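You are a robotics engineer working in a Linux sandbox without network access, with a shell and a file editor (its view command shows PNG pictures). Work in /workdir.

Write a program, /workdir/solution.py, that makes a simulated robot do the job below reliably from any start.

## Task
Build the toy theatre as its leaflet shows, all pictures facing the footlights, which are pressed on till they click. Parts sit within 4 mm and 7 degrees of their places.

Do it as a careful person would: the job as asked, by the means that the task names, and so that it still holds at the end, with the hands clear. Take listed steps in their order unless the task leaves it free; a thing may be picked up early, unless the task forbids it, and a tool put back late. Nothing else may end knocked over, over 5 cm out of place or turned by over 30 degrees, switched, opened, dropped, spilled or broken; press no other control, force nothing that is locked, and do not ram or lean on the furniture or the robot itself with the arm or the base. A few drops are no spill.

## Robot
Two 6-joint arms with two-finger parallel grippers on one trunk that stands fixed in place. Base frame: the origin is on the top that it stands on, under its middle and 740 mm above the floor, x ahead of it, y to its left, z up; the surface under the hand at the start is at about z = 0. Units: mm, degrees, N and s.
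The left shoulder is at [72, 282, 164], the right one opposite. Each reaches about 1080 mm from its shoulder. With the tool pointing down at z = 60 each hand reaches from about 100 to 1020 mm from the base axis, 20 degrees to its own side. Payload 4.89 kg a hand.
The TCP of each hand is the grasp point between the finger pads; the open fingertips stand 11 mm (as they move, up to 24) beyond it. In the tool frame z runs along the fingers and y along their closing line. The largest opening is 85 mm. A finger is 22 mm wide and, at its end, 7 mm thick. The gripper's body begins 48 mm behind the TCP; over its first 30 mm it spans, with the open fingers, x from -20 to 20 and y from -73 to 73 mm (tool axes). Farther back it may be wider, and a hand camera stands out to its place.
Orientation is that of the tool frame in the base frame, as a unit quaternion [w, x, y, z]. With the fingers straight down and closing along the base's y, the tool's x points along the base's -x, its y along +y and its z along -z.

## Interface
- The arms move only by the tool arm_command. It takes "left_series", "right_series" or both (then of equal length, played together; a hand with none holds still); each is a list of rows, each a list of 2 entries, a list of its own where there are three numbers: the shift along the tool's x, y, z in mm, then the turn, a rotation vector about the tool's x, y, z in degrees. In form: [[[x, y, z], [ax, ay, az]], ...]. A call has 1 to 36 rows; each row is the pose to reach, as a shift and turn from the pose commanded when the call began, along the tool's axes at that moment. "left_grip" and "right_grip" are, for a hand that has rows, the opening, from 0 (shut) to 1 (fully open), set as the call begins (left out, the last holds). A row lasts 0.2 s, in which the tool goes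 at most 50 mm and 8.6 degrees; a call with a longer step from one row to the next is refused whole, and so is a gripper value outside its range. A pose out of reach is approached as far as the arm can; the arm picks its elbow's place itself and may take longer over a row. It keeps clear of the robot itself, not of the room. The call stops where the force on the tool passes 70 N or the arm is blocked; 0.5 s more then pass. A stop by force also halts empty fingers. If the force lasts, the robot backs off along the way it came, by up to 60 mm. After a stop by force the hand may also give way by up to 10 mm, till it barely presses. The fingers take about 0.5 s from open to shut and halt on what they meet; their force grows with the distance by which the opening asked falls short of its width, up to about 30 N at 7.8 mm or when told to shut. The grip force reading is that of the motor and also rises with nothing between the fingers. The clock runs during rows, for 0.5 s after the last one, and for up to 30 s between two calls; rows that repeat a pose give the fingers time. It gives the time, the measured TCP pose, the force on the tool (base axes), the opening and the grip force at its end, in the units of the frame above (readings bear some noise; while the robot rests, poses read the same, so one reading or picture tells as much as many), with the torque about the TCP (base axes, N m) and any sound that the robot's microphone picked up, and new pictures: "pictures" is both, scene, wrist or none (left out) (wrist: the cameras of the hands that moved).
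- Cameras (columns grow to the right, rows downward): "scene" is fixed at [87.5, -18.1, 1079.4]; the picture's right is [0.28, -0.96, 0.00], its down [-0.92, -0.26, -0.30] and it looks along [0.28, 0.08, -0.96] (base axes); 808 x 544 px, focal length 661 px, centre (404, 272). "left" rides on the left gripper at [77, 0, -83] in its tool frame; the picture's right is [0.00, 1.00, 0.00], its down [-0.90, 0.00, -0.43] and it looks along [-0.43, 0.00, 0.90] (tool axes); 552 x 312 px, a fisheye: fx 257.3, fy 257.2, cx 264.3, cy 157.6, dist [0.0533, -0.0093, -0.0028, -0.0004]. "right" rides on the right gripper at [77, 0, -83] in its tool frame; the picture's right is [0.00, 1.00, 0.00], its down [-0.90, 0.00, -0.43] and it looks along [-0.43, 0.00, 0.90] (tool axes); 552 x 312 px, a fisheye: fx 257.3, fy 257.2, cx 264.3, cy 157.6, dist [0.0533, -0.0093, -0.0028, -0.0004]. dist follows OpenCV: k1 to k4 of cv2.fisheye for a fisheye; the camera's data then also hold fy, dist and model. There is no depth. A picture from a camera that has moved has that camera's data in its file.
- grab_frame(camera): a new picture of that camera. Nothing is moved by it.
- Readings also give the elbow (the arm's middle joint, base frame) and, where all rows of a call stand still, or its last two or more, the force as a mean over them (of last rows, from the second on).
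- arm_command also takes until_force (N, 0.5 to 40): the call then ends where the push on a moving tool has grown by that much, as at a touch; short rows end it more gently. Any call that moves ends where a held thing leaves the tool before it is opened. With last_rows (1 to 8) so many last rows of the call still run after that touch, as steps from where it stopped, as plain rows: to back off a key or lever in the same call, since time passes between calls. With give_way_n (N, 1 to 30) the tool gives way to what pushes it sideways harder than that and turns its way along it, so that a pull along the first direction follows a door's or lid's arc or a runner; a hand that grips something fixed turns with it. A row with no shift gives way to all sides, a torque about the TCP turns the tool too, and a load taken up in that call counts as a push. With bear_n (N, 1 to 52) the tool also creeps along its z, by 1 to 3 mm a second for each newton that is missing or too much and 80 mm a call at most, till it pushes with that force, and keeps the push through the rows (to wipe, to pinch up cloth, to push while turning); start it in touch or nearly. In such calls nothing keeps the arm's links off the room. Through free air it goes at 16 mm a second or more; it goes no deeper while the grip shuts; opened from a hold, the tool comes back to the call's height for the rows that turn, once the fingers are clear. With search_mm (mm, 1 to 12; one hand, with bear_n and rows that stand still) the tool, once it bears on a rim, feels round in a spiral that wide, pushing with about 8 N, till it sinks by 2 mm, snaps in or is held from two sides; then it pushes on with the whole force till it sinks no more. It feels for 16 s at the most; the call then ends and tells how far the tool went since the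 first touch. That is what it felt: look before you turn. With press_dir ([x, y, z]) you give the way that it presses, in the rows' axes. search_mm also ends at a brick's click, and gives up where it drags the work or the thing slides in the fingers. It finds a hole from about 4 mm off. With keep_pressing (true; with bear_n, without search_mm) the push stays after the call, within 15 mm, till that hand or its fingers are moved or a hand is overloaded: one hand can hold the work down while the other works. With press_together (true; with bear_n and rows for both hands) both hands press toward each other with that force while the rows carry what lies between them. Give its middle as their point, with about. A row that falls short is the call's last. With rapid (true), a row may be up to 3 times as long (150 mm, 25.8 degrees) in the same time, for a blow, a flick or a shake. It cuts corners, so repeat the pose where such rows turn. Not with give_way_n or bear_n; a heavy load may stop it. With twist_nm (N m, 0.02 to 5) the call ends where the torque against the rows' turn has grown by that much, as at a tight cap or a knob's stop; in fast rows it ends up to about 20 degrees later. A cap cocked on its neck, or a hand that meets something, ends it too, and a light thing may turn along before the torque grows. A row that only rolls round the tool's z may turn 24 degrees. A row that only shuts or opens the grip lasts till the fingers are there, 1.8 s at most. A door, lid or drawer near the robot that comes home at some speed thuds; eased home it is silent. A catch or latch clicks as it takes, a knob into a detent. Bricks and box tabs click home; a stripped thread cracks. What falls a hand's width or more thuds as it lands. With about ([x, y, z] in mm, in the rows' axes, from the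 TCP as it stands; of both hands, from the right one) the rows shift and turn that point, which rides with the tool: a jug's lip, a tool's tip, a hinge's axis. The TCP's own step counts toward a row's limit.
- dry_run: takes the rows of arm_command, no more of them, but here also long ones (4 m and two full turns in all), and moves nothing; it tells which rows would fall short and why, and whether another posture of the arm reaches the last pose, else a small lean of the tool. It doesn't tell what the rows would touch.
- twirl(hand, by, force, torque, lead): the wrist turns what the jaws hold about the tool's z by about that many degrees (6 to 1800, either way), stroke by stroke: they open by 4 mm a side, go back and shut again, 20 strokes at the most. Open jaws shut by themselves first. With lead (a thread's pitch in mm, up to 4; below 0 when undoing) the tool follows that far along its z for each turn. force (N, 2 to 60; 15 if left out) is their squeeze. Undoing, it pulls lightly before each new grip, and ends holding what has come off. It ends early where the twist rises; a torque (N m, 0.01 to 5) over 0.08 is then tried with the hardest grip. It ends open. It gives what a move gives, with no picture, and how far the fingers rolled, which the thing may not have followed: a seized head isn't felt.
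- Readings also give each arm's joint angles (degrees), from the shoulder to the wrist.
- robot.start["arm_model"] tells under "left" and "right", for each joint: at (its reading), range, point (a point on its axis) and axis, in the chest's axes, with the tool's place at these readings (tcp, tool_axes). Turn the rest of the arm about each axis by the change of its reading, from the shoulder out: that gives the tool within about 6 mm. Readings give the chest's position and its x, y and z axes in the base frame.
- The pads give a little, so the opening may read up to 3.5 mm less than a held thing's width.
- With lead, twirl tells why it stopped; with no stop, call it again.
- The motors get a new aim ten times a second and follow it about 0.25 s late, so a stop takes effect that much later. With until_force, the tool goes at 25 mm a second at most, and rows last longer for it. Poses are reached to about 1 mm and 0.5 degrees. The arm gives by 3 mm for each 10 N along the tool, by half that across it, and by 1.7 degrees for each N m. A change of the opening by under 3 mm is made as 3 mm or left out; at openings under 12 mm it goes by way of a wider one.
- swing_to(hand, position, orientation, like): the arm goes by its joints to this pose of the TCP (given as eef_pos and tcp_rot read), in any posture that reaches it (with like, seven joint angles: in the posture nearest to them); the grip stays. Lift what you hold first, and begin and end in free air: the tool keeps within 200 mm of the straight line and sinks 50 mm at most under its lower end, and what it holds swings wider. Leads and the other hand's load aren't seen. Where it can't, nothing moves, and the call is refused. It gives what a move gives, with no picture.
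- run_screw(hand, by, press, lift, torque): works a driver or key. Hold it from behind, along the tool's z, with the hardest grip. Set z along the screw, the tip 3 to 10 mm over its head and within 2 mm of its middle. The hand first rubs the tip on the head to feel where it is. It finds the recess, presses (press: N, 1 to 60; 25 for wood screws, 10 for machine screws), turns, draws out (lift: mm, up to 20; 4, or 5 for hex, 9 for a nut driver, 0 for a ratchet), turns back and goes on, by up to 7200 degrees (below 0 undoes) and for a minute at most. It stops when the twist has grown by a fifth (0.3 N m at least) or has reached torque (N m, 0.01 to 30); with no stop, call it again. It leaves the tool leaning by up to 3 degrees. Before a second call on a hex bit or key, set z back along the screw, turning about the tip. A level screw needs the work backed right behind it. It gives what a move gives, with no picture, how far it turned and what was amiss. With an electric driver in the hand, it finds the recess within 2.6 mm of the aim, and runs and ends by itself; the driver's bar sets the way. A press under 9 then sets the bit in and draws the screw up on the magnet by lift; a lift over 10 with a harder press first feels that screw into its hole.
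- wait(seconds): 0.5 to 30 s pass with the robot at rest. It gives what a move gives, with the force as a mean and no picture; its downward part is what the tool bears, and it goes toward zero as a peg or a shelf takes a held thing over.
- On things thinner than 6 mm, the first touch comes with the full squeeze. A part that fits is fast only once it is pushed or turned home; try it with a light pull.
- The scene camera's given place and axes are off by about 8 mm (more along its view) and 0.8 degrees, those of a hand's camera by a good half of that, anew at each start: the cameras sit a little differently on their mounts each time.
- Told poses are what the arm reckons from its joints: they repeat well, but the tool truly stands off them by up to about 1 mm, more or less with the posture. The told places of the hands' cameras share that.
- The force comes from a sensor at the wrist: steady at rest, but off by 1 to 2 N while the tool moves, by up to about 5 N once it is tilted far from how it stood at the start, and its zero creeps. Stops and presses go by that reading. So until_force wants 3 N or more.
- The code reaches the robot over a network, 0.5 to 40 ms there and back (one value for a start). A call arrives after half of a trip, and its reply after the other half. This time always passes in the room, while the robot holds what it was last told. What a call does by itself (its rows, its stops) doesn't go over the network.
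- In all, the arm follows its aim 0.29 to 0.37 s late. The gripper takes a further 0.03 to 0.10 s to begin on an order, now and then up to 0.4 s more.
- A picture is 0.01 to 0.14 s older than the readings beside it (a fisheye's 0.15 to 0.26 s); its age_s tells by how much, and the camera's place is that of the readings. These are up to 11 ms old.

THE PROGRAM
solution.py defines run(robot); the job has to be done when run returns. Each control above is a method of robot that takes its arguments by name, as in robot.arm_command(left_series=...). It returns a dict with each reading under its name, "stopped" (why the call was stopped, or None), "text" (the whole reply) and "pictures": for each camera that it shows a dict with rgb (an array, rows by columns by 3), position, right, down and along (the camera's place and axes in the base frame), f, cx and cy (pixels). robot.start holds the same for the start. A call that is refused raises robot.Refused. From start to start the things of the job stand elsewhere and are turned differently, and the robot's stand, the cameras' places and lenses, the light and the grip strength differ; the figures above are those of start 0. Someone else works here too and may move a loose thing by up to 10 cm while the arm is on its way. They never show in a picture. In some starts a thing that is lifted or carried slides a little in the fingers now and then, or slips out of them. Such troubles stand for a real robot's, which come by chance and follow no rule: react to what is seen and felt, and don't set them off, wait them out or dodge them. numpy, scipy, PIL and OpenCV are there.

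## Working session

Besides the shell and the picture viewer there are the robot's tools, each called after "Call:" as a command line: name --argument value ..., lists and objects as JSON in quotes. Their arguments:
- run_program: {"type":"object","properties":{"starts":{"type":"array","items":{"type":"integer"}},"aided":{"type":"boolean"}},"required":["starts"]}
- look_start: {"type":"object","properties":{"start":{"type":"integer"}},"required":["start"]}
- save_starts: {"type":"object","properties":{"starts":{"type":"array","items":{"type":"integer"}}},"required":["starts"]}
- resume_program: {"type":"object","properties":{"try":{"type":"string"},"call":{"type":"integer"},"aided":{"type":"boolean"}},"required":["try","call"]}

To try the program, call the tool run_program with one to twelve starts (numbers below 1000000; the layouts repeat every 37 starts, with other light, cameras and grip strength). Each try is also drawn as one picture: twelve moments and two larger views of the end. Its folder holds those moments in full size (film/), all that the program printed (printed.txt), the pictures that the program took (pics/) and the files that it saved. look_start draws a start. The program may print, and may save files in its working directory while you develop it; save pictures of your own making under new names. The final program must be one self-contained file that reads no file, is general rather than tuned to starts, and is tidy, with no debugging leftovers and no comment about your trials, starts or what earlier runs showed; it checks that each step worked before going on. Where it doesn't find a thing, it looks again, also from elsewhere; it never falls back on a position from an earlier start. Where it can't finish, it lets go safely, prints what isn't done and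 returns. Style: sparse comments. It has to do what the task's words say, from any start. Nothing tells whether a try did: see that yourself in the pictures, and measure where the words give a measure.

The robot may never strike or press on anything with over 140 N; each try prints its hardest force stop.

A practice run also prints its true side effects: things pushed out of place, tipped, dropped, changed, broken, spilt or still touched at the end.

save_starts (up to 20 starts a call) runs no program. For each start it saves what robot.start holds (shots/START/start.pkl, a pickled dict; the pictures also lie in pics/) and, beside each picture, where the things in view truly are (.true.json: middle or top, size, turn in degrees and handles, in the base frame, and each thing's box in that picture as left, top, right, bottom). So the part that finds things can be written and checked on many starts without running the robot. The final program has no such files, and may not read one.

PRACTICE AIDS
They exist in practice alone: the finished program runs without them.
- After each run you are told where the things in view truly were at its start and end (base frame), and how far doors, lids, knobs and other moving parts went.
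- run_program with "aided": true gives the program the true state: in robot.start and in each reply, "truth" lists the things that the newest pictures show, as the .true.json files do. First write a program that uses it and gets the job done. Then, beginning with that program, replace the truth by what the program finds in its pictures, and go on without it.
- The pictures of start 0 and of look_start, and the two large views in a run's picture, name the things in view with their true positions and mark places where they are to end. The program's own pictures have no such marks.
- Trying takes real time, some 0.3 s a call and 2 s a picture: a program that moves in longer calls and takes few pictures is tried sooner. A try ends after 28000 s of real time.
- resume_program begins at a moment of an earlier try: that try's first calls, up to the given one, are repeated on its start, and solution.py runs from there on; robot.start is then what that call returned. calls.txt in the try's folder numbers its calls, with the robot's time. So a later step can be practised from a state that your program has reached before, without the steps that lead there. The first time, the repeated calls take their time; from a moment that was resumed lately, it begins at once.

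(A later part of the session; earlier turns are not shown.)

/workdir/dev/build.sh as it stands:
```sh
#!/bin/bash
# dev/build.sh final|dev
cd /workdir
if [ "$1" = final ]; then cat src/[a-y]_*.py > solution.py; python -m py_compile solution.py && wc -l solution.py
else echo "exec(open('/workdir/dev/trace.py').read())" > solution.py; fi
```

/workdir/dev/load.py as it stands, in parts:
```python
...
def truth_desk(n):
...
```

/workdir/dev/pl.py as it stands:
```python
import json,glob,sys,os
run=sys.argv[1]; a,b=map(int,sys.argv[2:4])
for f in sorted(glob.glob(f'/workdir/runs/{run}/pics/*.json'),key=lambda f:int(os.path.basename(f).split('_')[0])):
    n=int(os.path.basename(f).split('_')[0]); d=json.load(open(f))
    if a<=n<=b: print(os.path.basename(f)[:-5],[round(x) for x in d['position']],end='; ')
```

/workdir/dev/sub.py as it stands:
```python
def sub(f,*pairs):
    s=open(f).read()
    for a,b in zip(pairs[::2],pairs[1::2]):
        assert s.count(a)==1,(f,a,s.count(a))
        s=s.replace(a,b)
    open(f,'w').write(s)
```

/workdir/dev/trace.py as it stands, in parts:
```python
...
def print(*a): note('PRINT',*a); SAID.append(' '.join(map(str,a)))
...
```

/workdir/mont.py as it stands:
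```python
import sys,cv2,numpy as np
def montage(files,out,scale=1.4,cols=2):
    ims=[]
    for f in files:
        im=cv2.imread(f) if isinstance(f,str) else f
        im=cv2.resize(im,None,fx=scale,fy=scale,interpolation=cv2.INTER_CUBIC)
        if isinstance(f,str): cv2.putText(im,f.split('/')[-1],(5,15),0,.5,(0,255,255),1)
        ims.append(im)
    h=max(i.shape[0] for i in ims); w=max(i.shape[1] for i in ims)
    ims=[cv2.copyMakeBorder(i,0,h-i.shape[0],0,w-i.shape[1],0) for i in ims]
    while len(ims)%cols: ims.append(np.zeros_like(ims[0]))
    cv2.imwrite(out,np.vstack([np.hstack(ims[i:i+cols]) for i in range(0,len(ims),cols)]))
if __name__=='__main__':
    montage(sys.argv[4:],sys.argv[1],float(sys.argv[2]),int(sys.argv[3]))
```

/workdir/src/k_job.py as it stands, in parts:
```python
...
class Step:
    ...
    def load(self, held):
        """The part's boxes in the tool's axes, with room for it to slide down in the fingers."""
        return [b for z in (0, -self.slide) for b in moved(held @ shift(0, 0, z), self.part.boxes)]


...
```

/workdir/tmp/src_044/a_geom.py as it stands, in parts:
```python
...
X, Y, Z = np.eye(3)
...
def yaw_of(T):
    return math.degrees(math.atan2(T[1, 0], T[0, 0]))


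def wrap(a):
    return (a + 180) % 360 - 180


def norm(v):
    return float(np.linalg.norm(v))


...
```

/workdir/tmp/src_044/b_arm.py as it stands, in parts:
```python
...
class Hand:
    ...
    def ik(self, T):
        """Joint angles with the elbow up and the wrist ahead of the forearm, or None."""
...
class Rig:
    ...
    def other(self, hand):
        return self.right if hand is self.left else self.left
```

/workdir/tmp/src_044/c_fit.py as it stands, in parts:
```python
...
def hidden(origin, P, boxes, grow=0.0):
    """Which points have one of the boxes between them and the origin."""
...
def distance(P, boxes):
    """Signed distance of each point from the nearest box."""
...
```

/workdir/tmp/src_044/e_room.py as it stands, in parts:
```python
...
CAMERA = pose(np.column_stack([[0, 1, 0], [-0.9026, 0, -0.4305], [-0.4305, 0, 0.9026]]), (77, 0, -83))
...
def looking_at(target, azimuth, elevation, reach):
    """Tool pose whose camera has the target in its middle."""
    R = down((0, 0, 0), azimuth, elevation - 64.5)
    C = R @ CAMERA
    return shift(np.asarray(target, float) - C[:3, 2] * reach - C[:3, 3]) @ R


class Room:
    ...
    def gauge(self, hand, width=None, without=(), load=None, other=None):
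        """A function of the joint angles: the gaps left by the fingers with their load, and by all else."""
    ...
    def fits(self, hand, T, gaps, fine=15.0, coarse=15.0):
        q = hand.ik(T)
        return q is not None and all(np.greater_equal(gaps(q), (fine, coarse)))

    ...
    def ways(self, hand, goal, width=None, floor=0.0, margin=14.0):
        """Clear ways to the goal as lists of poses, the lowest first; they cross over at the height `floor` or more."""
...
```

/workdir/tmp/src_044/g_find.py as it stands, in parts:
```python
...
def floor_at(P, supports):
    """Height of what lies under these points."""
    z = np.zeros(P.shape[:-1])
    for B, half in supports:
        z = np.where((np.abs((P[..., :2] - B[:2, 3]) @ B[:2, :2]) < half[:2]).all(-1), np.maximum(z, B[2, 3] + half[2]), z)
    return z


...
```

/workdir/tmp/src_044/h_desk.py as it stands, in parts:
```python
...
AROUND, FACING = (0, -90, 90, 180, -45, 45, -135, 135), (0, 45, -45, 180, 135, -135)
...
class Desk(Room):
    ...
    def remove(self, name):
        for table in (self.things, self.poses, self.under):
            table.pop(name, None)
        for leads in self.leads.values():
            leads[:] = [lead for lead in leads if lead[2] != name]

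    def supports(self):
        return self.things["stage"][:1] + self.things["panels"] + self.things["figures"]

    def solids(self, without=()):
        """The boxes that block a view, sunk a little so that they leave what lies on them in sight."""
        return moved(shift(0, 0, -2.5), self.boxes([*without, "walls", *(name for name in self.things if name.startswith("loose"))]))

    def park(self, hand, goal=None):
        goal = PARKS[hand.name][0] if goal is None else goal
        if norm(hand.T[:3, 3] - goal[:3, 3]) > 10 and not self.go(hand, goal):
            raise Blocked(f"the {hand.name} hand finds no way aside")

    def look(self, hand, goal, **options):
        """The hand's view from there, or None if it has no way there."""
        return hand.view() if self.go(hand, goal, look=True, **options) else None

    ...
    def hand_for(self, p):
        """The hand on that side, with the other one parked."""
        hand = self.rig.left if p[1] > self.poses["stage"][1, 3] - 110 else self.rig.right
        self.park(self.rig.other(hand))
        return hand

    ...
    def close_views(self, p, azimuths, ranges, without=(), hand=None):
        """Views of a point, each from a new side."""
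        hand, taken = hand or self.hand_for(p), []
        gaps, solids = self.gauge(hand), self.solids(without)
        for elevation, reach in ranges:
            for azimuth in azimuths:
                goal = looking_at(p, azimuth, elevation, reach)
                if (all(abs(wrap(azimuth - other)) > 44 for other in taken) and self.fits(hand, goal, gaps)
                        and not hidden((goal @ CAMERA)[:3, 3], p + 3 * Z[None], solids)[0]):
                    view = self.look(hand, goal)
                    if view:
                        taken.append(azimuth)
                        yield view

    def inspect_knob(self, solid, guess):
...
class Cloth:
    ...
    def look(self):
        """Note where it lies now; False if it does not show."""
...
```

View /workdir/runs/048_start140/film.png

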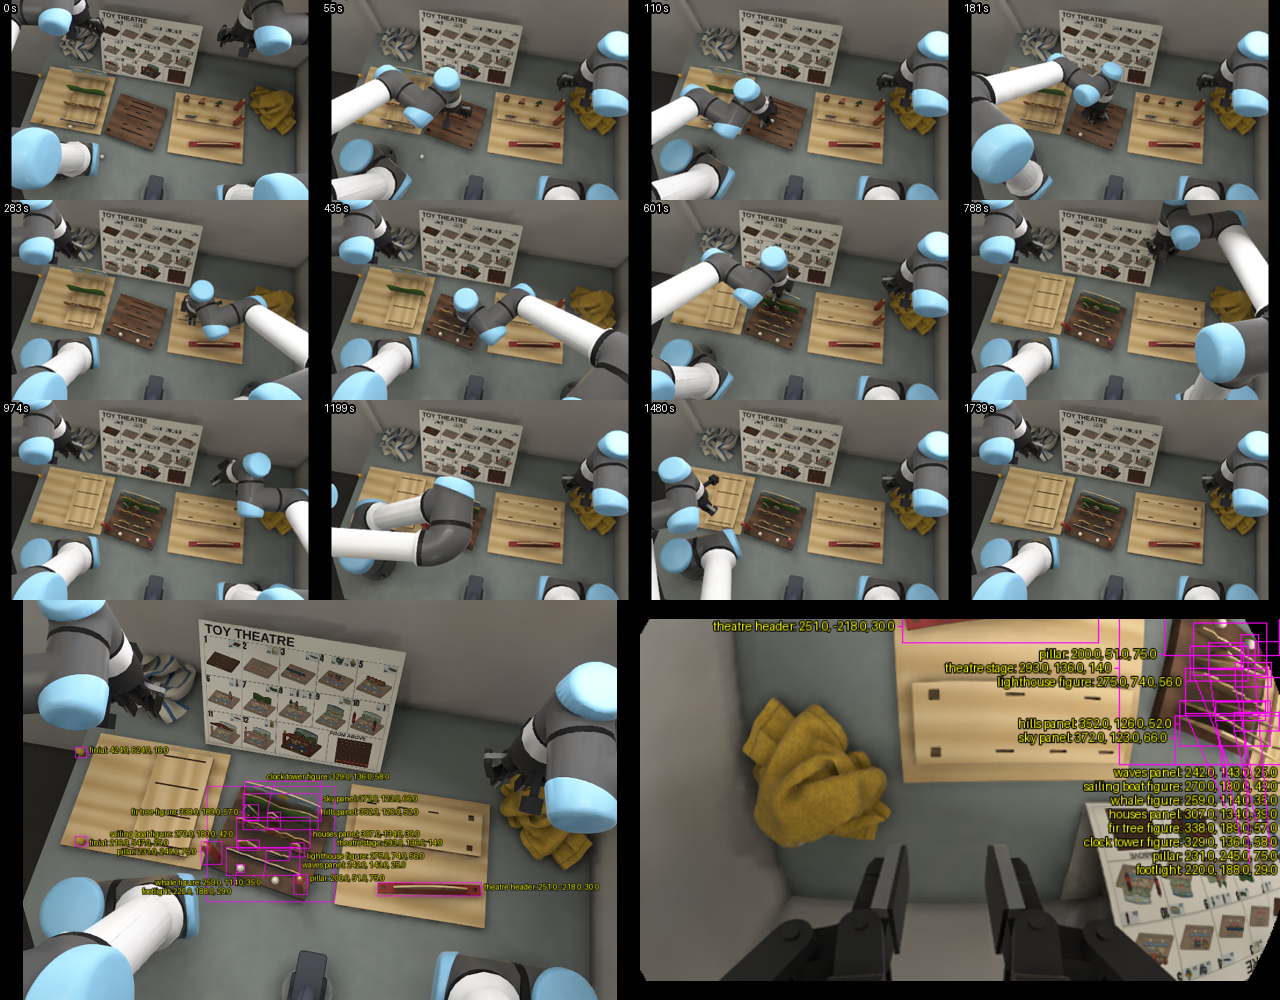

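View /workdir/runs/048_start141/film.png

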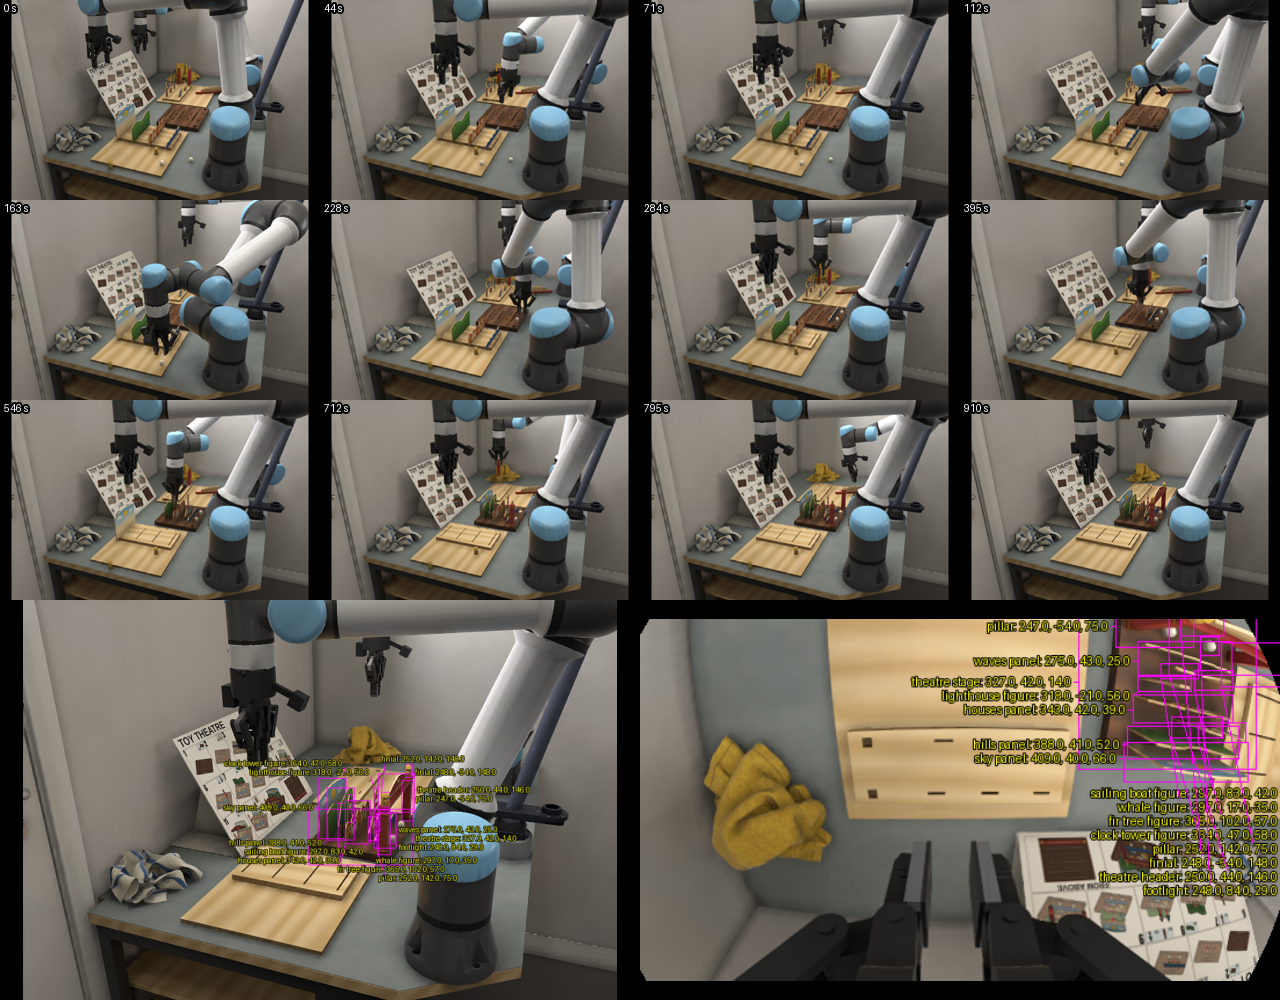

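```bash
cd /workdir; cp -r src tmp/src_048; python dev/pl.py 048_start140 0 70; echo; python dev/pl.py 048_start140 380 520; cat dev/ps.py; cat src/f_see.py
```

```text
000_left [439, 349, 380]; 000_scene [13, -5, 1093]; 000_right [450, -192, 429]; 004_right [295, -170, 407]; 006_right [413, -269, 427]; 011_left [417, 430, 430]; 013_left [339, 520, 412]; 015_left [365, 330, 403]; 018_left [309, 130, 412]; 020_left [427, 131, 435]; 026_right [292, 219, 181]; 028_right [217, 140, 227]; 031_right [292, 66, 173]; 033_right [357, 129, 198]; 040_left [291, 56, 182]; 042_left [216, 134, 227]; 045_left [291, 209, 173]; 047_left [355, 146, 199]; 055_left [114, 153, 139]; 057_left [180, 179, 139]; 060_left [63, 157, 110]; 
381_right [223, 189, 250]; 385_left [449, 454, 254]; 387_left [448, 454, 253]; 394_left [424, 200, 332]; 396_left [384, 200, 240]; 406_left [384, 200, 253]; 408_left [258, 124, 265]; 412_right [356, -370, 271]; 414_right [356, -370, 271]; 422_right [229, -23, 350]; 424_right [189, -24, 242]; 433_right [189, -24, 271]; 438_left [254, 127, 271]; 440_left [213, 128, 270]; 447_left [282, 322, 350]; 449_left [242, 322, 242]; 457_left [242, 321, 270]; 461_right [426, -368, 271]; 463_right [427, -368, 271]; 470_right [228, -24, 367]; 472_right [189, -24, 241]; 482_right [188, -24, 270]; 485_right [362, -68, 203]; 487_right [281, -89, 299]; 491_left [68, 138, 299]; 493_left [281, 136, 298]; 497_right [492, -88, 299]; 500_right [463, -205, 268]; 503_right [528, -248, 190]; 506_right [375, -102, 189]; 510_left [492, 135, 299]; 514_right [523, -232, 189]; 516_right [597, -265, 189]; import sys,glob,cv2,numpy as np
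run=sys.argv[1]; cols=int(sys.argv[2]); ims=[]
for n in sys.argv[3:]:
    f=glob.glob(f'/workdir/runs/{run}/pics/{n}_*.png')[0]; im=cv2.imread(f); cv2.putText(im,n,(4,14),0,0.5,(0,255,255),1); ims.append(im)
while len(ims)%cols: ims.append(0*ims[0])
cv2.imwrite('/workdir/tmp/a.png',np.vstack([np.hstack(ims[i:i+cols]) for i in range(0,len(ims),cols)]))


# ---------------------------------------------------------------- measuring

BOARD_ROWS = edges(rectangle(0, 0, 140, 160, BOARD), 4.0, sign=1)


def any_way(*x):
    return twist(x)


def about(middle):
    return lambda *x: middle @ twist(x) @ inv(middle)


def refine(views, T, rows, blockers=(), sigma=(3, 3, 2), reaches=(7, 4, 2.5, 2), move=flat):
    """Fit a thing's pose; `rows` are its edges, or a function of view and pose that gives them."""
    def shown(view):
        own = rows(view, T) if callable(rows) else rows
        return own[seen(view, apply(T, own[:, :3]), blockers)] if len(own) else own

    visible = [(view, view.T, shown(view)) for view in views]
    if sum(len(own) for _, _, own in visible) < 12:
        return T, 0.0
    x, share = fit_edges(lambda x: [(view, C, T @ move(*x), own) for view, C, own in visible], sigma, reaches)
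    return T @ move(*x), share


def bears_out(view, T, rows):
    """The share of the edges that the view confirms, of those along y or of the others, whichever is less."""
    along = np.abs(rows[:, 4]) > 0.9
    return min((refine([view], T, rows[k], sigma=(0.3, 0.3, 0.1), reaches=(2,))[1] for k in (along, ~along) if k.sum() > 15), default=0)


def settle(views, T, rows, blockers=(), **options):
    """Like refine, from a rough pose."""
    best = (T, 0.0)
    for guess in [(0, 0, 0), (0, 0, 4), (0, 0, -4), (8, 0, 0), (-8, 0, 0), (0, 8, 0), (0, -8, 0), (0, 0, 8), (0, 0, -8)]:
        found = refine(views, T @ flat(*guess), rows, blockers, (8, 8, 4), (10, 7, 4, 2.5))[0]
        best = max(best, refine(views, found, rows, blockers, **options), key=lambda fit: fit[1])
        if best[1] > 0.85:
            break
    return best


def calibrate(views, stage, blockers):
    """Fit a hand camera's mount together with the stage's pose."""
    mount = views[0].mount
    visible = [STAGE_ROWS[seen(view, apply(stage, STAGE_ROWS[:, :3]), blockers)] for view in views]
    x, share = fit_edges(lambda x: [(view, view.told @ twist(x[:6]), stage @ flat(*x[6:]), rows) for view, rows in zip(views, visible)],
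                         [5, 5, 5, 0.7, 0.7, 0.7, 5, 5, 2], (14, 10, 7, 4, 2.5, 2, 2), np.r_[mount, 0, 0, 0])
    return x[:6], stage @ flat(*x[6:]), share
```

```bash
cd /workdir; python dev/ps.py 048_start140 3 004 006 485 487 497 500 503 506 514; python dev/pl.py 048_start140 517 700; grep -n "def shade_plan" -B42 -A42 src/g_find.py; grep -n "class View" -A75 src/c_fit.py
```

```text
522_left [305, 362, 269]; 527_right [546, -206, 189]; 529_right [521, -78, 204]; 533_left [281, 362, 299]; 535_left [492, 362, 299]; 537_left [269, 357, 190]; 540_left [480, 357, 190]; 543_left [70, 587, 300]; 545_left [281, 586, 299]; 548_left [492, 586, 299]; 551_left [515, 111, 189]; 553_left [496, 189, 189]; 557_right [228, 37, 219]; 559_right [150, 130, 218]; 561_right [361, 130, 219]; 563_right [344, -44, 204]; 566_right [433, -288, 204]; 570_right [361, -95, 220]; 574_left [149, -82, 219]; 576_left [146, 339, 246]; 578_left [207, 354, 245]; 580_left [342, 385, 204]; 582_left [361, 356, 219]; 587_right [316, -29, 204]; 589_right [417, -244, 219]; 594_left [545, 465, 190]; 596_left [520, 336, 203]; 598_left [521, 596, 204]; 602_right [573, -95, 218]; 606_left [417, -19, 219]; 608_left [254, 339, 190]; 610_left [295, 269, 189]; 612_left [150, 143, 220]; 614_left [385, 283, 190]; 617_left [214, 408, 190]; 620_left [361, 581, 219]; 622_left [546, 594, 190]; 624_left [521, 463, 203]; 626_left [572, 581, 219]; 629_left [370, 587, 219]; 632_left [51, 191, 190]; 634_left [233, 120, 190]; 636_left [362, 806, 219]; 638_left [573, 805, 218]; 641_left [530, 439, 189]; 643_left [489, 564, 204]; 648_right [280, -88, 299]; 650_right [362, -72, 203]; 654_left [70, 137, 300]; 656_left [281, 137, 300]; 660_right [492, -88, 298]; 662_right [462, -204, 268]; 665_right [527, -248, 189]; 669_right [375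, -101, 190]; 673_left [492, 137, 299]; 677_right [523, -232, 189]; 679_right [597, -265, 189]; 684_left [305, 362, 268]; 689_right [545, -207, 189]; 691_right [521, -78, 204]; 695_left [281, 362, 300]; 697_left [369, 253, 190]; 699_left [400, 179, 190]; 1-
2-
3-# ---------------------------------------------------------------- finding things on the desk
4-
5-CELL = 2.0
6-PLAN = np.stack(np.meshgrid(np.arange(-30, 762, CELL), np.arange(-660, 720, CELL), indexing="ij"), -1)
7-SHADES = {"stage": lambda r, b, _: (r > 0.24) & (r < 0.55) & (b < -0.07) & (r + b > 0.03),
8-          "board": lambda r, b, _: (r > 0.12) & (r < 0.33) & (b < -0.16) & (b > -0.48) & (r + b < 0.02),
9-          "wood": lambda r, b, _: (r > 0.1) & (r < 0.42) & (b < -0.15) & (b > -0.62),
10-          "desk": lambda r, b, _: (np.abs(r) < 0.04) & (np.abs(b) < 0.045),
11-          "paper": lambda r, b, light: (r > 0.035) & (r < 0.13) & (b > -0.11) & (light > np.median(light) + 0.1),
12-          "red": lambda r, b, _: (r > 0.62) & (b > -0.35)}
13-
14-
15-def balance(views):
16-    """Learn a camera's colour cast from the bare desk."""
17-    P = np.dstack([PLAN, 0 * PLAN[..., 0]])[60:290:4, 130:560:4].reshape(-1, 3)
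18-    tints = np.vstack([np.column_stack(view.colours(P[seen(view, P)])[:2]) for view in views])
19-    middle = np.zeros(2)
20-    for width in (0.1, 0.06, 0.04):
21-        middle = np.median(tints[np.linalg.norm(tints - middle, axis=1) < width], 0)
22-    views[0].cast += middle
23-
24-
25-def plan_view(view, z, blockers=(), plan=PLAN):
26-    """The picture's colours laid over the plan at the height z, and where it shows that height."""
27-    P = np.dstack([plan, z + 0 * plan[..., 0]])
28-    few = P[1::3, 1::3]
29-    shown = seen(view, few.reshape(-1, 3), blockers).reshape(few.shape[:2]) & (np.linalg.norm(few - view.T[:3, 3], axis=2) < 700)
30-    return view.colours(P), np.kron(shown, np.ones((3, 3), np.float32))
31-
32-
33:def shade_plan(views, shade, z, blockers=()):
34-    """From 1 where all pictures show that shade to -1 where none does; 0 where nothing is seen."""
35-    layers = [plan_view(view, z, blockers) for view in views]
36-    votes = sum(shown * (2.0 * SHADES[shade](*colours) - 1) for colours, shown in layers)
37-    return (votes / np.maximum(sum(shown for _, shown in layers), 1)).astype(np.float32)
38-
39-
40-def match(plan, inside, around, yaws, ahead=0.0):
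41-    """Best pose of a patch of half sizes `inside` within a rim `around`, and how well it fits (1 at most)."""
42-    small = cv2.resize(plan, None, fx=0.5, fy=0.5, interpolation=cv2.INTER_AREA)
43-    n = math.ceil(math.hypot(*around) / (2 * CELL))
44-    offsets = 2 * CELL * np.stack(np.meshgrid(*[np.arange(-n, n + 1)] * 2, indexing="ij"), -1)
45-    best = (-1.0, None)
46-    for yaw in yaws:
47-        own = offsets @ turn(Z, yaw)[:2, :2]
48-        core = (np.abs(own) <= inside).all(2)
49-        rim = (np.abs(own + (ahead, 0)) <= around).all(2) & ~core
50-        score = cv2.filter2D(small, -1, (core / core.sum() - rim / rim.sum()).astype(np.float32) / 2, borderType=cv2.BORDER_CONSTANT)
51-        i, j = np.unravel_index(score.argmax(), score.shape)
52-        if score[i, j] > best[0]:
53-            best = float(score[i, j]), flat(*PLAN[2 * i, 2 * j] + CELL / 2, yaw)
54-    return best[::-1]
55-
56-
57-def blank(plan, T, half):
58-    """The plan without a patch."""
59-    own = np.abs((PLAN - T[:2, 3]) @ T[:2, :2])
60-    return np.where((own < half).all(2), np.float32(-1), plan)
61-
62-
63-def knob_plan(views, solid, z, blockers=(), plan=PLAN):
64-    """How much each spot looks like a footlight or a finial, over the pictures that show it."""
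65-    disc = cv2.getStructuringElement(cv2.MORPH_ELLIPSE, (7, 7)).astype(np.float32)
66-    total, count = 0.0, 0.0
67-    for view in views:
68-        colours, shown = plan_view(view, z, blockers, plan)
69-        r, b, light = (cv2.filter2D(c.astype(np.float32), -1, disc / disc.sum()) for c in colours)
70-        if solid is FOOTLIGHT:
71-            value, fits = light, (r > 0.01) & (r < 0.17) & (b > -0.22) & (b < 0.02)
72-        else:
73-            value, fits = -b, (r > 0.1) & (r < 0.45) & (b < -0.38)
74-        ring = np.array([ndimage.shift(value, 11 * turn(Z, 22.5 * k)[:2, 0], order=0, mode="nearest") for k in range(16)])
75-        around = np.maximum(np.sort(ring, 0)[-5], np.minimum(ring[:8], ring[8:]).max(0))
```

View /workdir/tmp/a.png

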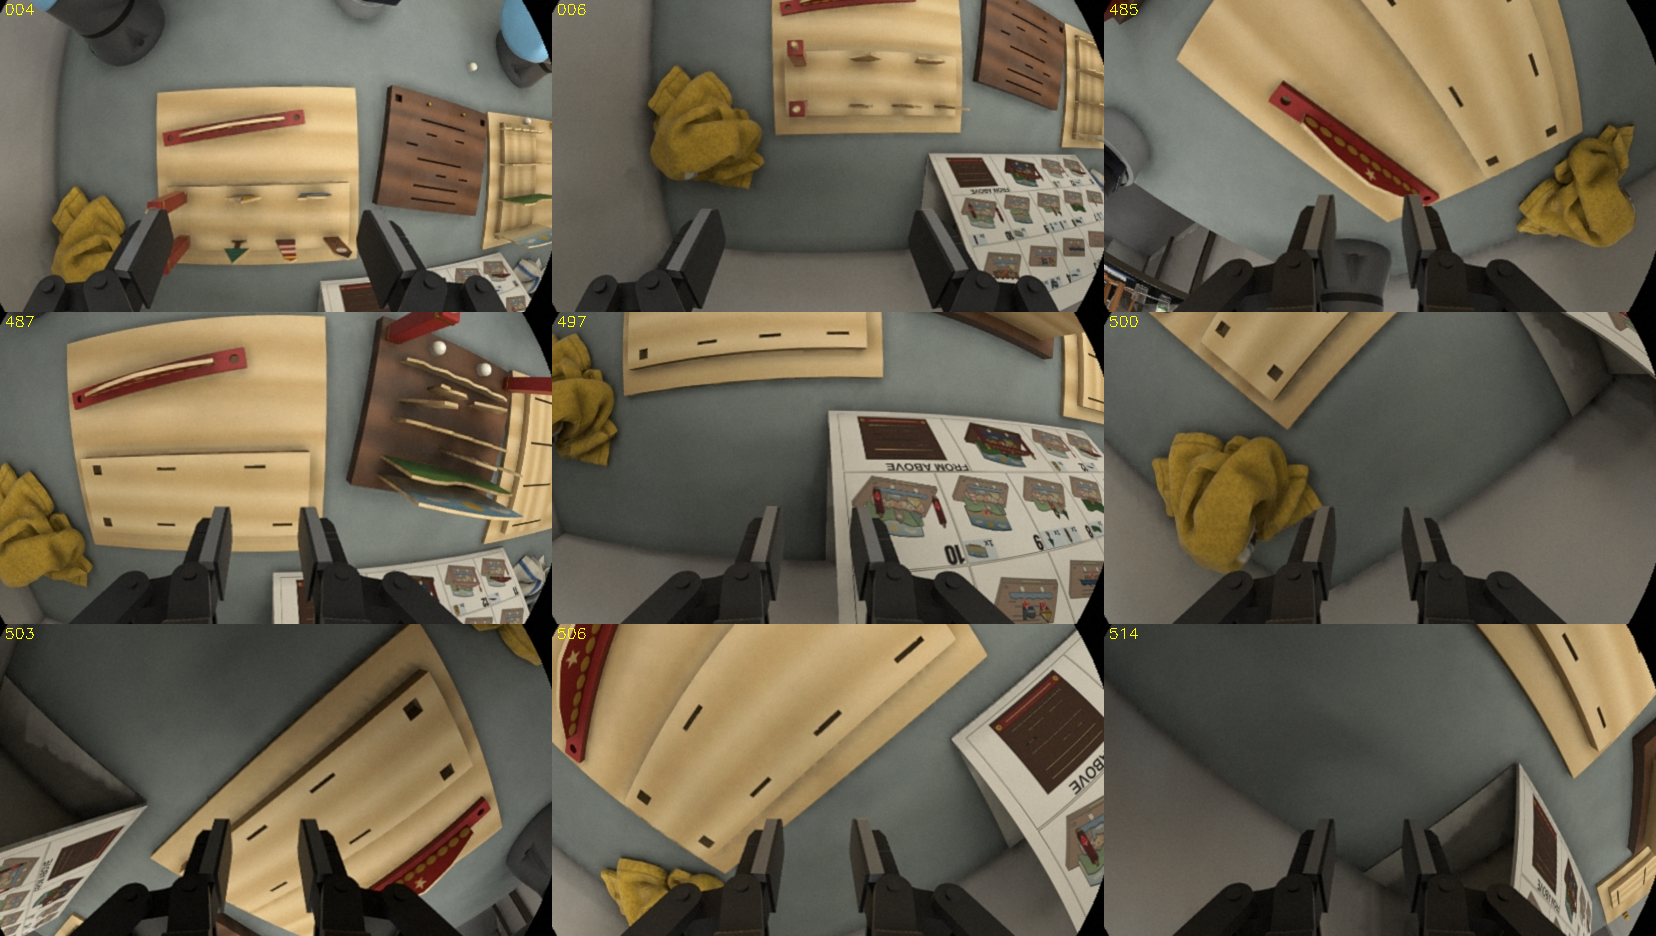

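Call:
save_starts --starts '[140]'

```text
shots/140: start.pkl, pics/000_scene.true.json, pics/000_right.true.json, pics/000_left.true.json
```

```bash
cd /workdir; cat src/e_room.py; ls shots | tr '\n' ' '; ls runs | grep -E 'start(29|66|103)$'; grep -n "def looking_at" -A10 src/*.py; grep -n close_views src/*.py | cut -c1-200
```

```text
# ---------------------------------------------------------------- keeping clear

POST = [box((-52, -52, 0), (52, 52, 45)), box((-70, -32, 0), (42, 32, 130)), box((-90, -28, 0), (18, 28, 1100))]
OUTS = ((0, 0, 0), (60, 0, 0), (0, 80, 0), (-90, 0, 0), (0, 0, 70), (-60, 0, 35))
CAMERA = pose(np.column_stack([[0, 1, 0], [-0.9026, 0, -0.4305], [-0.4305, 0, 0.9026]]), (77, 0, -83))


def skin(boxes, spacing):
    """Points spread over the faces of the boxes."""
    out = [np.zeros((0, 3))]
    for B, half in boxes:
        P = np.stack(np.meshgrid(*[np.linspace(-h, h, math.ceil(2 * h / spacing) + 1) for h in half]), -1).reshape(-1, 3)
        out.append(apply(B, P[(np.abs(P) > half - 1e-6).any(1)]))
    return np.vstack(out)


def gripper_skin(width, known={}):
    """Points on the fingers and on the rest of the gripper."""
    width = round(width)
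    if width not in known:
        boxes = gripper_boxes(width)
        tips = [boxes[i] for i in (2, 3, 7, 8)]
        rest = [b for i, b in enumerate(boxes) if i not in (2, 3, 7, 8)]
        P = skin(rest, 12.0)
        known[width] = skin(tips, 4.0), P[distance(P, rest) > -1]
    return known[width]


def beads(ends):
    """Spheres along the links: middles, radii and link numbers."""
    counts = (4, 4, 12, 4, 12, 5, 4, 4)
    link = np.repeat(np.arange(8), counts)
    s = np.concatenate([np.linspace(0, 1, n) for n in counts])[:, None]
    return ends[link, 0] * (1 - s) + ends[link, 1] * s, RADII[link], link


def apart(P, r, Q, s):
    return float((np.sqrt(np.maximum((P * P).sum(1)[:, None] + (Q * Q).sum(1) - 2 * P @ Q.T, 0)) - s - np.reshape(r, (-1, 1))).min())


def looking_at(target, azimuth, elevation, reach):
    """Tool pose whose camera has the target in its middle."""
    R = down((0, 0, 0), azimuth, elevation - 64.5)
    C = R @ CAMERA
    return shift(np.asarray(target, float) - C[:3, 2] * reach - C[:3, 3]) @ R


class Room:
    """What stands where, and ways between it."""

    def __init__(self, rig):
        self.rig = rig
        self.things = {"post": POST}
        self.travel = 290.0

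    def boxes(self, without=()):
        return [b for name, boxes in self.things.items() if name not in without for b in boxes]

    def gauge(self, hand, width=None, without=(), load=None, other=None):
        """A function of the joint angles: the gaps left by the fingers with their load, and by all else."""
        boxes = self.boxes(without)
        tips, body = gripper_skin(hand.width if width is None else width)
        tips = np.vstack([tips, skin(hand.load if load is None else load, 4.0)])
        span = np.linalg.norm(np.vstack([tips, body]), axis=1).max() + 40
        middles, sizes = np.array([B[:3, 3] for B, _ in boxes]), np.array([norm(half) for _, half in boxes])
        mate = self.rig.other(hand)
        if other is not False:
            T, ends = mate.frames(mate.q if other is None else other)
            mate_middles, mate_radii, _ = beads(ends)
            mate_boxes = moved(T, gripper_boxes(mate.width) + mate.load)

        def gaps(q):
            T, ends = hand.frames(q)
            near = [b for b, k in zip(boxes, np.linalg.norm(middles - T[:3, 3], axis=1) - sizes < span) if k]
            P, Q = apply(T, tips), apply(T, body)
            C, r, link = beads(ends)
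            far, own, Q3 = link >= 3, link <= 2, np.vstack([Q[::3], P[::12]])
            fine = min(distance(P, near).min(), P[:, 2].min())
            coarse = min(distance(Q, near).min() + 6, Q[:, 2].min() + 6, (distance(C[link >= 2], boxes) - r[link >= 2]).min(),
                         (C[far, 2] - r[far]).min(), apart(Q3, 0, C[link <= 4], r[link <= 4]) - 13,
                         apart(C[link >= 5], r[link >= 5], C[own], r[own]) - 13)
            if other is not False:
                coarse = min(coarse, apart(C, r, mate_middles, mate_radii) - 10, apart(Q3, 0, mate_middles, mate_radii) - 10,
                             (distance(C[far], mate_boxes) - r[far]).min() - 5, distance(Q3, mate_boxes).min() - 5)
            return fine, coarse

        return gaps

    def fits(self, hand, T, gaps, fine=15.0, coarse=15.0):
        q = hand.ik(T)
        return q is not None and all(np.greater_equal(gaps(q), (fine, coarse)))

    def way_out(self, hand, T, lift, gaps):
        """Whether the hand can rise clear, once it has been lifted from this pose."""
        return any(all(self.fits(hand, hand.aside(T, lift + 100 * k, *np.multiply(out, k)), gaps, 0, 2) for k in (0, 0.5, 1))
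                   for out in OUTS)

    def ways(self, hand, goal, width=None, floor=0.0, margin=14.0):
        """Clear ways to the goal as lists of poses, the lowest first; they cross over at the height `floor` or more."""
        ends, gauges = (hand.aim, goal), (self.gauge(hand, max(hand.width, width or 0)), self.gauge(hand, width))
        if not self.fits(hand, goal, gauges[1], -1, 0):
            return
        least = [np.minimum(gaps(hand.q if q is None else q), margin) - 1.5 for gaps, q in zip(gauges, map(hand.ik, ends))]

        def clear(way, gaps=gauges[0]):
            for T in way[4::5] + [T for i, T in enumerate(way) if i % 5 != 4]:
                need = np.full(2, margin - 1.5)
                for end, low in zip(ends, least):
                    gone = min(norm((T - end)[:2, 3]) - 12, norm((T - end)[:3, 3]) - 50)
                    need = np.minimum(need, low + max(gone, 0) * np.array([0.5, 0.08]))
                if not self.fits(hand, T, gaps, *need):
                    return False
            return True

        @functools.cache
        def leave(end, z, out):
            way = between(ends[end], hand.aside(ends[end], z - ends[end][2, 3], *out), 22)
            return clear(way, gauges[end]) and [ends[end]] + way

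        if norm((goal - ends[0])[:2, 3]) > 30:
            floor = max(floor, 45 + skin(hand.load, 500)[:, 2].max() if hand.load else self.travel)
        floor = max(floor, min(T[2, 3] for T in ends))
        levels = [{max(z, floor, T[2, 3]) for z in (0, 100, 130, 160, 200, 240, 290, 340)} for T in ends]
        options = sorted(itertools.product(levels[0], OUTS, levels[1], OUTS),
                         key=lambda o: o[0] + o[2] + abs(o[0] - o[2]) / 2 + 4 * (norm(o[1]) + norm(o[3])))
        side = math.copysign(1, hand.base[1])
        vias = (lambda T: T, lambda T: hand.aside(T, 60, 120),
                lambda T: down((380, 230 * side, 300)), lambda T: down((430, 400 * side, 300)))
        for via, option in itertools.product(vias, options):
            out, back = leave(0, *option[:2]), leave(1, *option[2:])
            if out and back:
                a, b = hand.ik(out[-1]), hand.ik(back[-1])
                middle = hand.ik(via(hand.fk((a + b) / 2)))
                if middle is None or not clear([hand.fk(q) for q in (middle, (a + middle) / 2, (middle + b) / 2)]):
                    continue
                across = swing(hand, a, middle) + swing(hand, middle, b)
                if clear(across):
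                    yield thinned(ends[0], out[1:] + across + back[-2::-1])

    def allowed(self, hand, way):
        """Whether the robot itself takes this way to its end."""
        picked = [way[i] for i in np.unique(np.linspace(0, len(way) - 1, min(len(way), 36)).round().astype(int))]
        rows, last = [], np.zeros(3)
        for T in picked:
            step = untwist(inv(hand.aim) @ T)
            last = min(step[3:], step[3:] - 360 * unit(step[3:]), key=lambda r: norm(r - last))
            rows.append([step[:3].round(2).tolist(), last.round(2).tolist()])
        try:
            reply = self.rig.call("dry_run", **{f"{hand.name}_series": rows})
        except self.rig.robot.Refused:
            return True
        return "fall short" not in reply["text"]

    def go(self, hand, goal, then=(), floor=0.0, **options):
        """Move to the goal by a clear way; `then` are poses that must be in reach from there."""
        ways = (way for margin in ((14, 8) if hand.load else (14,)) for way in self.ways(hand, goal, options.get("grip"), floor, margin))
        for way in itertools.islice(ways, 3):
            if self.allowed(hand, way + list(then)):
                stopped = hand.play(way, **options)
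                if stopped or norm(hand.T[:3, 3] - goal[:3, 3]) > 8:
                    raise Blocked(f"the {hand.name} hand was stopped on its way: {stopped}")
                hand.unloaded = hand.force
                return True
        return False


def swing(hand, a, b):
    """Poses along an even change of the joint angles, without the first."""
    n = 1
    while True:
        way = [hand.fk(a + (b - a) * i / n) for i in range(n + 1)]
        steps = np.array([untwist(inv(A) @ B) for A, B in zip(way, way[1:])])
        excess = max(np.linalg.norm(steps[:, :3], axis=1).max() / 22, np.linalg.norm(steps[:, 3:], axis=1).max() / 3.9)
        if excess <= 1:
            return way[1:]
        n = max(n + 1, math.ceil(n * excess))


def thinned(start, way):
    """Drop the poses that lie in line with their neighbours, as far as a row's length allows."""
    out = [start]
    for T, after in zip(way, way[1:]):
        step, part = untwist(inv(out[-1]) @ after), untwist(inv(out[-1]) @ T)
        bend = norm(np.cross(part[:3], unit(step[:3])))
        if norm(step[:3]) > 45 or norm(step[3:]) > 7.9 or bend > 2:
            out.append(T)
    return out[1:] + [way[-1]]
0 1 10 11 12 13 14 140 15 16 17 18 19 2 20 21 22 23 24 25 26 27 28 29 3 30 31 32 33 34 35 36 4 5 6 7 8 9 025_start29
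026_start29
src/e_room.py:43:def looking_at(target, azimuth, elevation, reach):
src/e_room.py-44-    """Tool pose whose camera has the target in its middle."""
src/e_room.py-45-    R = down((0, 0, 0), azimuth, elevation - 64.5)
src/e_room.py-46-    C = R @ CAMERA
src/e_room.py-47-    return shift(np.asarray(target, float) - C[:3, 2] * reach - C[:3, 3]) @ R
src/e_room.py-48-
src/e_room.py-49-
src/e_room.py-50-class Room:
src/e_room.py-51-    """What stands where, and ways between it."""
src/e_room.py-52-
src/e_room.py-53-    def __init__(self, rig):
src/h_desk.py:161:        others = self.close_views(apply(T, (0, 0, 0.8 * part.height)), azimuths, ((55, 200), (70, 260)), [name], hand)
src/h_desk.py:259:            views = list(itertools.islice(self.close_views(p, FACING, ((55, 200), (70, 260)), [part.name]), 2))
src/h_desk.py:276:            views = list(itertools.islice(self.close_views(np.r_[p[:2], 30], AROUND, ((70, 300), (60, 330))), 4))
src/h_desk.py:291:        for view in self.close_views((guess @ part.middle)[:3, 3], azimuths, ((55, 200), (70, 240), (42, 240)), hand=hand):
src/h_desk.py:328:    def close_views(self, p, azimuths, ranges, without=(), hand=None):
src/h_desk.py:347:        for view in self.close_views(p, AROUND, ((55, 160), (65, 190), (42, 190), (45, 240), (70, 260))):
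src/h_desk.py:368:        views = list(itertools.islice(self.close_views(p, AROUND, ((65, 300), (75, 300), (52, 350))), 3))
src/h_desk.py:372:            for view in itertools.islice(self.close_views((T @ PILLAR_MIDDLE)[:3, 3], AROUND, ((58, 220), (70, 240), (45, 260))), 4):
src/h_desk.py:384:        for view in self.close_views(guess[:3, 3] + 20 * Z, azimuths, ((58, 200), (70, 240), (45, 260))):
src/h_desk.py:419:        for view in itertools.islice(self.desk.close_views(self.p, (0, -45, 45, -90, 90), ((76, 300), (66, 280))), 3):
src/k_job.py:328:                views = desk.close_views(M[:3, 3], azimuth + np.array([0, 45, -45]), ((45, 210), (55, 250)), hand=other)
```

```bash
cd /workdir; cat > tmp/cv140.py <<'E'
exec(open('/workdir/dev/load.py').read())
job=truth_desk(140); d=job.desk
T=d.poses['loose header']; p=T[:3,3]+20*Z; print(T[:3,3],yaw_of(T),job.rig.right.base,job.rig.left.base)
for hand in job.hands[::-1]:
    gaps=d.gauge(hand)
    for el,r in ((58,200),(70,240),(45,260),(80,260),(60,150),(70,170),(70,320),(55,320)):
        out=[]
        for az in (0,180,45,-135,-45,135,90,-90):
            a=yaw_of(T)+az; G=looking_at(p,a,el,r); q=hand.ik(G)
            if q is None: out.append(f'{wrap(a):.0f}:ik'); continue
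            g=gaps(q); ok=min(g)>=15
            out.append(f'{wrap(a):.0f}:'+(('OK' if next(d.ways(hand,G),None) else 'noway') if ok else f'{g[1]:.0f}'))
        print(hand.name,el,r,*out)
E
python tmp/cv140.py; sed -n '/^48[0-9] /p' runs/048_start140/calls.txt | head -0; grep -c . runs/048_start140/calls.txt; grep -n "insp\|> take\|find " runs/026_start29/calls.log | grep -i header
```

```text
[ 251. -218.    9.] -171.00000000000003 [  60. -420.    0.] [ 60. 420.   0.]
right 58 200 -171:ik 9:-40 -126:-10 54:2 144:OK -36:-48 -81:-29 99:OK
right 70 240 -171:-25 9:-18 -126:-19 54:-23 144:-29 -36:-14 -81:-15 99:-27
right 45 260 -171:ik 9:-148 -126:OK 54:ik 144:8 -36:-105 -81:-7 99:-6
right 80 260 -171:-60 9:5 -126:OK 54:-15 144:-76 -36:OK -81:OK 99:-45
right 60 150 -171:-1 9:-7 -126:-5 54:-3 144:1 -36:-10 -81:-8 99:0
right 70 170 -171:-26 9:4 -126:-3 54:-6 144:-30 -36:11 -81:12 99:-19
right 70 320 -171:-18 9:-34 -126:-28 54:-21 144:-12 -36:-41 -81:-38 99:-12
right 55 320 -171:ik 9:-113 -126:4 54:-24 144:OK -36:-119 -81:-40 99:3
left 58 200 -171:-3 9:-3 -126:OK 54:OK 144:-37 -36:OK -81:OK 99:-11
left 70 240 -171:OK 9:4 -126:10 54:11 144:OK -36:0 -81:3 99:OK
left 45 260 -171:-37 9:-52 -126:OK 54:-12 144:-56 -36:11 -81:OK 99:-50
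left 80 260 -171:OK 9:0 -126:OK 54:OK 144:OK -36:-53 -81:-15 99:OK
left 60 150 -171:10 9:OK -126:OK 54:OK 144:6 -36:OK -81:OK 99:9
left 70 170 -171:OK 9:-2 -126:OK 54:OK 144:OK -36:-22 -81:-7 99:OK
left 70 320 -171:-16 9:-9 -126:-7 54:-20 144:-25 -36:-2 -81:-1 99:-27
left 55 320 -171:-31 9:-28 -126:OK 54:14 144:-60 -36:OK -81:OK 99:-28
895
640:# find header => [T(252.4,-217.0,9.1|y-170.9 t1) loose header 20]
644:# > take right header loose header 20 T(253.3,-222.2,46.0|y98.9 t168)
```

```bash
cd /workdir; nproc; cat > tmp/cvscan.py <<'E'
exec(open('/workdir/dev/load.py').read())
n=int(sys.argv[1]); job=truth_desk(n); d=job.desk; d.remove('loose header')
back,mid=d.poses['leaflet'][0,3],d.poses['stage'][1,3]
GA={h:d.gauge(h) for h in job.hands}; solids=d.solids()
def count(p,azs,ranges,hand,taken):
    for el,r in ranges:
        for az in azs:
            G=looking_at(p,az,el,r)
            if all(abs(wrap(az-o))>44 for o in taken) and d.fits(hand,G,GA[hand]) and not hidden((G@CAMERA)[:3,3],p+3*Z[None],solids)[0]: taken.append(az)
    return len(taken)
for kind,ranges,z in (('header',((58,200),(70,240),(45,260)),20),('knob',((55,160),(65,190),(42,190),(45,240),(70,260)),8)):
    print(n,kind)
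    ys=np.arange(500,-481,-70) if kind=='knob' else np.arange(-60,-481,-40)
    for x in np.arange(back+120,90,-60):
        row=[]
        for y in ys:
            p=np.array([x,mid+y,0.]); p[2]=floor_at(p,d.supports())+z
            if distance(p[None],d.things['leaflet']+d.things['stage'])[0]<5 or min(norm((p-h.base)[:2]) for h in job.hands)<100: row.append(' . '); continue
            first=job.rig.left if y>-110 else job.rig.right; azs=np.array(AROUND)+(9 if kind=='header' else 0); t=[]
            a=count(p,azs,ranges,first,t); b=count(p,azs,ranges,job.rig.other(first),t) if a<3 else a; c=count(p,azs,((80,260),),first,t) if b<3 else b
            row.append(f'{a}{b}{c}' if a<3 else ' + ')
        print(f'{x:4.0f}',*row)
E
for n in 140 0 28; do python tmp/cvscan.py $n > tmp/cv_$n.txt & done; wait; cat tmp/cv_140.txt tmp/cv_0.txt tmp/cv_28.txt
```

```text
2
140 header
 620  .   .   .   .  222 222 222 222 222 222 111
 560  .   .   .   .   +   +   +   +   +   +   + 
 500  +   +   +   +   +   +   +   +   +   +   + 
 440  +   +   +   +   +   +   +   +   +   +   + 
 380  +   +   +   +   +   +   +   +   +   +   + 
 320  +   +   +   +   +   +   +   +   +   +  133
 260  +   +   +   +   +   +   +  277  +   +   + 
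 200  +   .   +   +  288  +   +   +  166 244 133
 140  +   +  288 288 188 177 144 144 011 011 122
140 knob
 620  +   +   +  222  .   .   .   .   .   .   .  222  +  222 111
 560  +   +   +   +   .   .   .   .   .   .   .   +   +   +  225
 500  +   +   +   +   .   .   .   .   .   .   .   +   +   +  225
 440  +   +   +   +   +   +   +   +   +   +   +   +   +   +  224
 380  +   +   +   +   +   +   +   +   +   +   +   +   +   +  002
 320  +   +   +   +   +   +   +   +   +   +   +   +   +   +  013
 260  +   +   +   +   +   +   +   +   +   +   +   +   +   +  225
 200  +   +   +   +   +   +   .   +   +   +   +   +   +   +  112
 140  +   +   +   .  222  +   +   +   +   +   +  166 033 011 000
0 header
 673  .   .   .   .  222 222 111 222 222 111 111
 613  .   .   .   .   +   +   +   +   +   +   + 
 553  +   +   +   +   +   +   +   +   +   +  114
 493  +   +   +   +   +   +   +   +   +  000 114
 433  +   +   +   +   +   +   +   +   +   +  114
 373  +   +   +   +   +   +   +   +   +   +  114
 313  +   +   +   +   +   +   +   +   +   +  233
 253  +   +   +   +   +   +   +  177  +   +  224
 193  +   +   +  288 288 288 288 044 144 233 022
 133  +   +  277 188 088 166 033 022 011 011 000
0 knob
 673  +   +   +  222  .   .   .   .   .   .   .  222 233 222 111
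 613  +   +   +   +   .   .   .   .   .   .   .   +   +   +  223
 553  +   +   +   +   .   .   .   .   .   .   .   +   +   +  112
 493  +   +   +   +   +   +   +   +   +   +   +   +   +  000 001
 433  +   +   +   +   +   +   +   +   +   +   +   +   +   +  001
 373  +   +   +   +   +   +   +   +   +   +   +   +   +   +  112
 313  +   +   +   +   +   +   +   +   +   +   +   +   +   +  123
 253  +   +   +   +   +   +   +   +   +   +   +   +  288  +  124
 193  +   +   +   +   +   +   +   +   +   +   +  288 044 133 000
 133  +   +  222  .   .   +   +   +   +   +   +  144 033 011 000
28 header
 573  .   .   .   .  222 222 222  +  222 222 222
 513  .   .   .   .   +   +   +   +   +   +   + 
 453  +   +   +   +   +   +   +   +   +   +   + 
 393  +   +   +   +   +   +   +   +   +  000  + 
 333  +   +   +   +   +   +   +   +   +   +   + 
 273  +   +   +   +   +   +   +   +   +   +   + 
 213  +   +   +   +   +   +   +   +  224 223 222
 153  +   +   +   +   +  233  +  222  .   .  222
  93  +  277  +  233  +  222 222  .   .   .   . 
28 knob
 573  +   +   +  222  .   .   .   .   .   .   .  222  +  222 222
 513  +   +   +   +   .   .   .   .   .   .   .   +   +   +   + 
 453  +   +   +   +   .   .   .   .   .   .   .   +   +   +   + 
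 393  +   +   +   +   +   +   +   +   +   +   +   +   +   +   + 
 333  +   +   +   +   +   +   +   +   +   +   +   +   +   +   + 
 273  +   +   +   +   +   +   +   +   +   +   +   +   +   +   + 
 213  +   +   +   +   +   +   +   +   +   +   +   +   +  223 223
 153  +   .   +   +   +   +   +   +   +   +   +  233  +   .  111
  93  .   .   .   +   +   +   +   +   +   +   +  222  .   .   . 
```

```bash
cd /workdir; python - <<'E'
exec(open('/workdir/dev/sub.py').read())
sub('h_desk.py' if False else '/workdir/src/h_desk.py','''        """Views of a point, each from a new side."""
        hand, taken = hand or self.hand_for(p), []
        gaps, solids = self.gauge(hand), self.solids(without)
        for elevation, reach in ranges:
            for azimuth in azimuths:
                goal = looking_at(p, azimuth, elevation, reach)
                if (all(abs(wrap(azimuth - other)) > 44 for other in taken) and self.fits(hand, goal, gaps)
                        and not hidden((goal @ CAMERA)[:3, 3], p + 3 * Z[None], solids)[0]):
                    view = self.look(hand, goal)
                    if view:
                        taken.append(azimuth)
                        yield view
''','''        """Views of a point, each from a new side. Unless a hand is named, the other hand and steep views make up for a lack."""
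        taken, solids = [], self.solids(without)

        def views(eye, ranges):
            gaps = self.gauge(eye)
            for (elevation, reach), azimuth in itertools.product(ranges, azimuths):
                goal = looking_at(p, azimuth, elevation, reach)
                if (all(abs(wrap(azimuth - other)) > 44 for other in taken) and self.fits(eye, goal, gaps)
                        and not hidden((goal @ CAMERA)[:3, 3], p + 3 * Z[None], solids)[0]):
                    view = self.look(eye, goal)
                    if view:
                        taken.append(azimuth)
                        yield view

        first = hand or self.hand_for(p)
        yield from views(first, ranges)
        for eye, more in ((self.rig.other(first), ranges), (first, [(80, 260)])):
            if hand is None and len(taken) < 3:
                self.park(self.rig.other(eye))
                yield from views(eye, more)
''')
E
cat dev/sub.py; diff src/h_desk.py tmp/src_048/h_desk.py | head -60; dev/build.sh final; awk 'length>140' solution.py | wc -l
```

```text
def sub(f,*pairs):
    s=open(f).read()
    for a,b in zip(pairs[::2],pairs[1::2]):
        assert s.count(a)==1,(f,a,s.count(a))
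        s=s.replace(a,b)
    open(f,'w').write(s)
329,334c329,333
<         """Views of a point, each from a new side. Unless a hand is named, the other hand and steep views make up for a lack."""
<         taken, solids = [], self.solids(without)
< 
<         def views(eye, ranges):
<             gaps = self.gauge(eye)
<             for (elevation, reach), azimuth in itertools.product(ranges, azimuths):
---
>         """Views of a point, each from a new side."""
>         hand, taken = hand or self.hand_for(p), []
>         gaps, solids = self.gauge(hand), self.solids(without)
>         for elevation, reach in ranges:
>             for azimuth in azimuths:
336c335
<                 if (all(abs(wrap(azimuth - other)) > 44 for other in taken) and self.fits(eye, goal, gaps)
---
>                 if (all(abs(wrap(azimuth - other)) > 44 for other in taken) and self.fits(hand, goal, gaps)
338c337
<                     view = self.look(eye, goal)
---
>                     view = self.look(hand, goal)
342,348d340
< 
<         first = hand or self.hand_for(p)
<         yield from views(first, ranges)
<         for eye, more in ((self.rig.other(first), ranges), (first, [(80, 260)])):
<             if hand is None and len(taken) < 3:
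<                 self.park(self.rig.other(eye))
<                 yield from views(eye, more)
2300 solution.py
0
```

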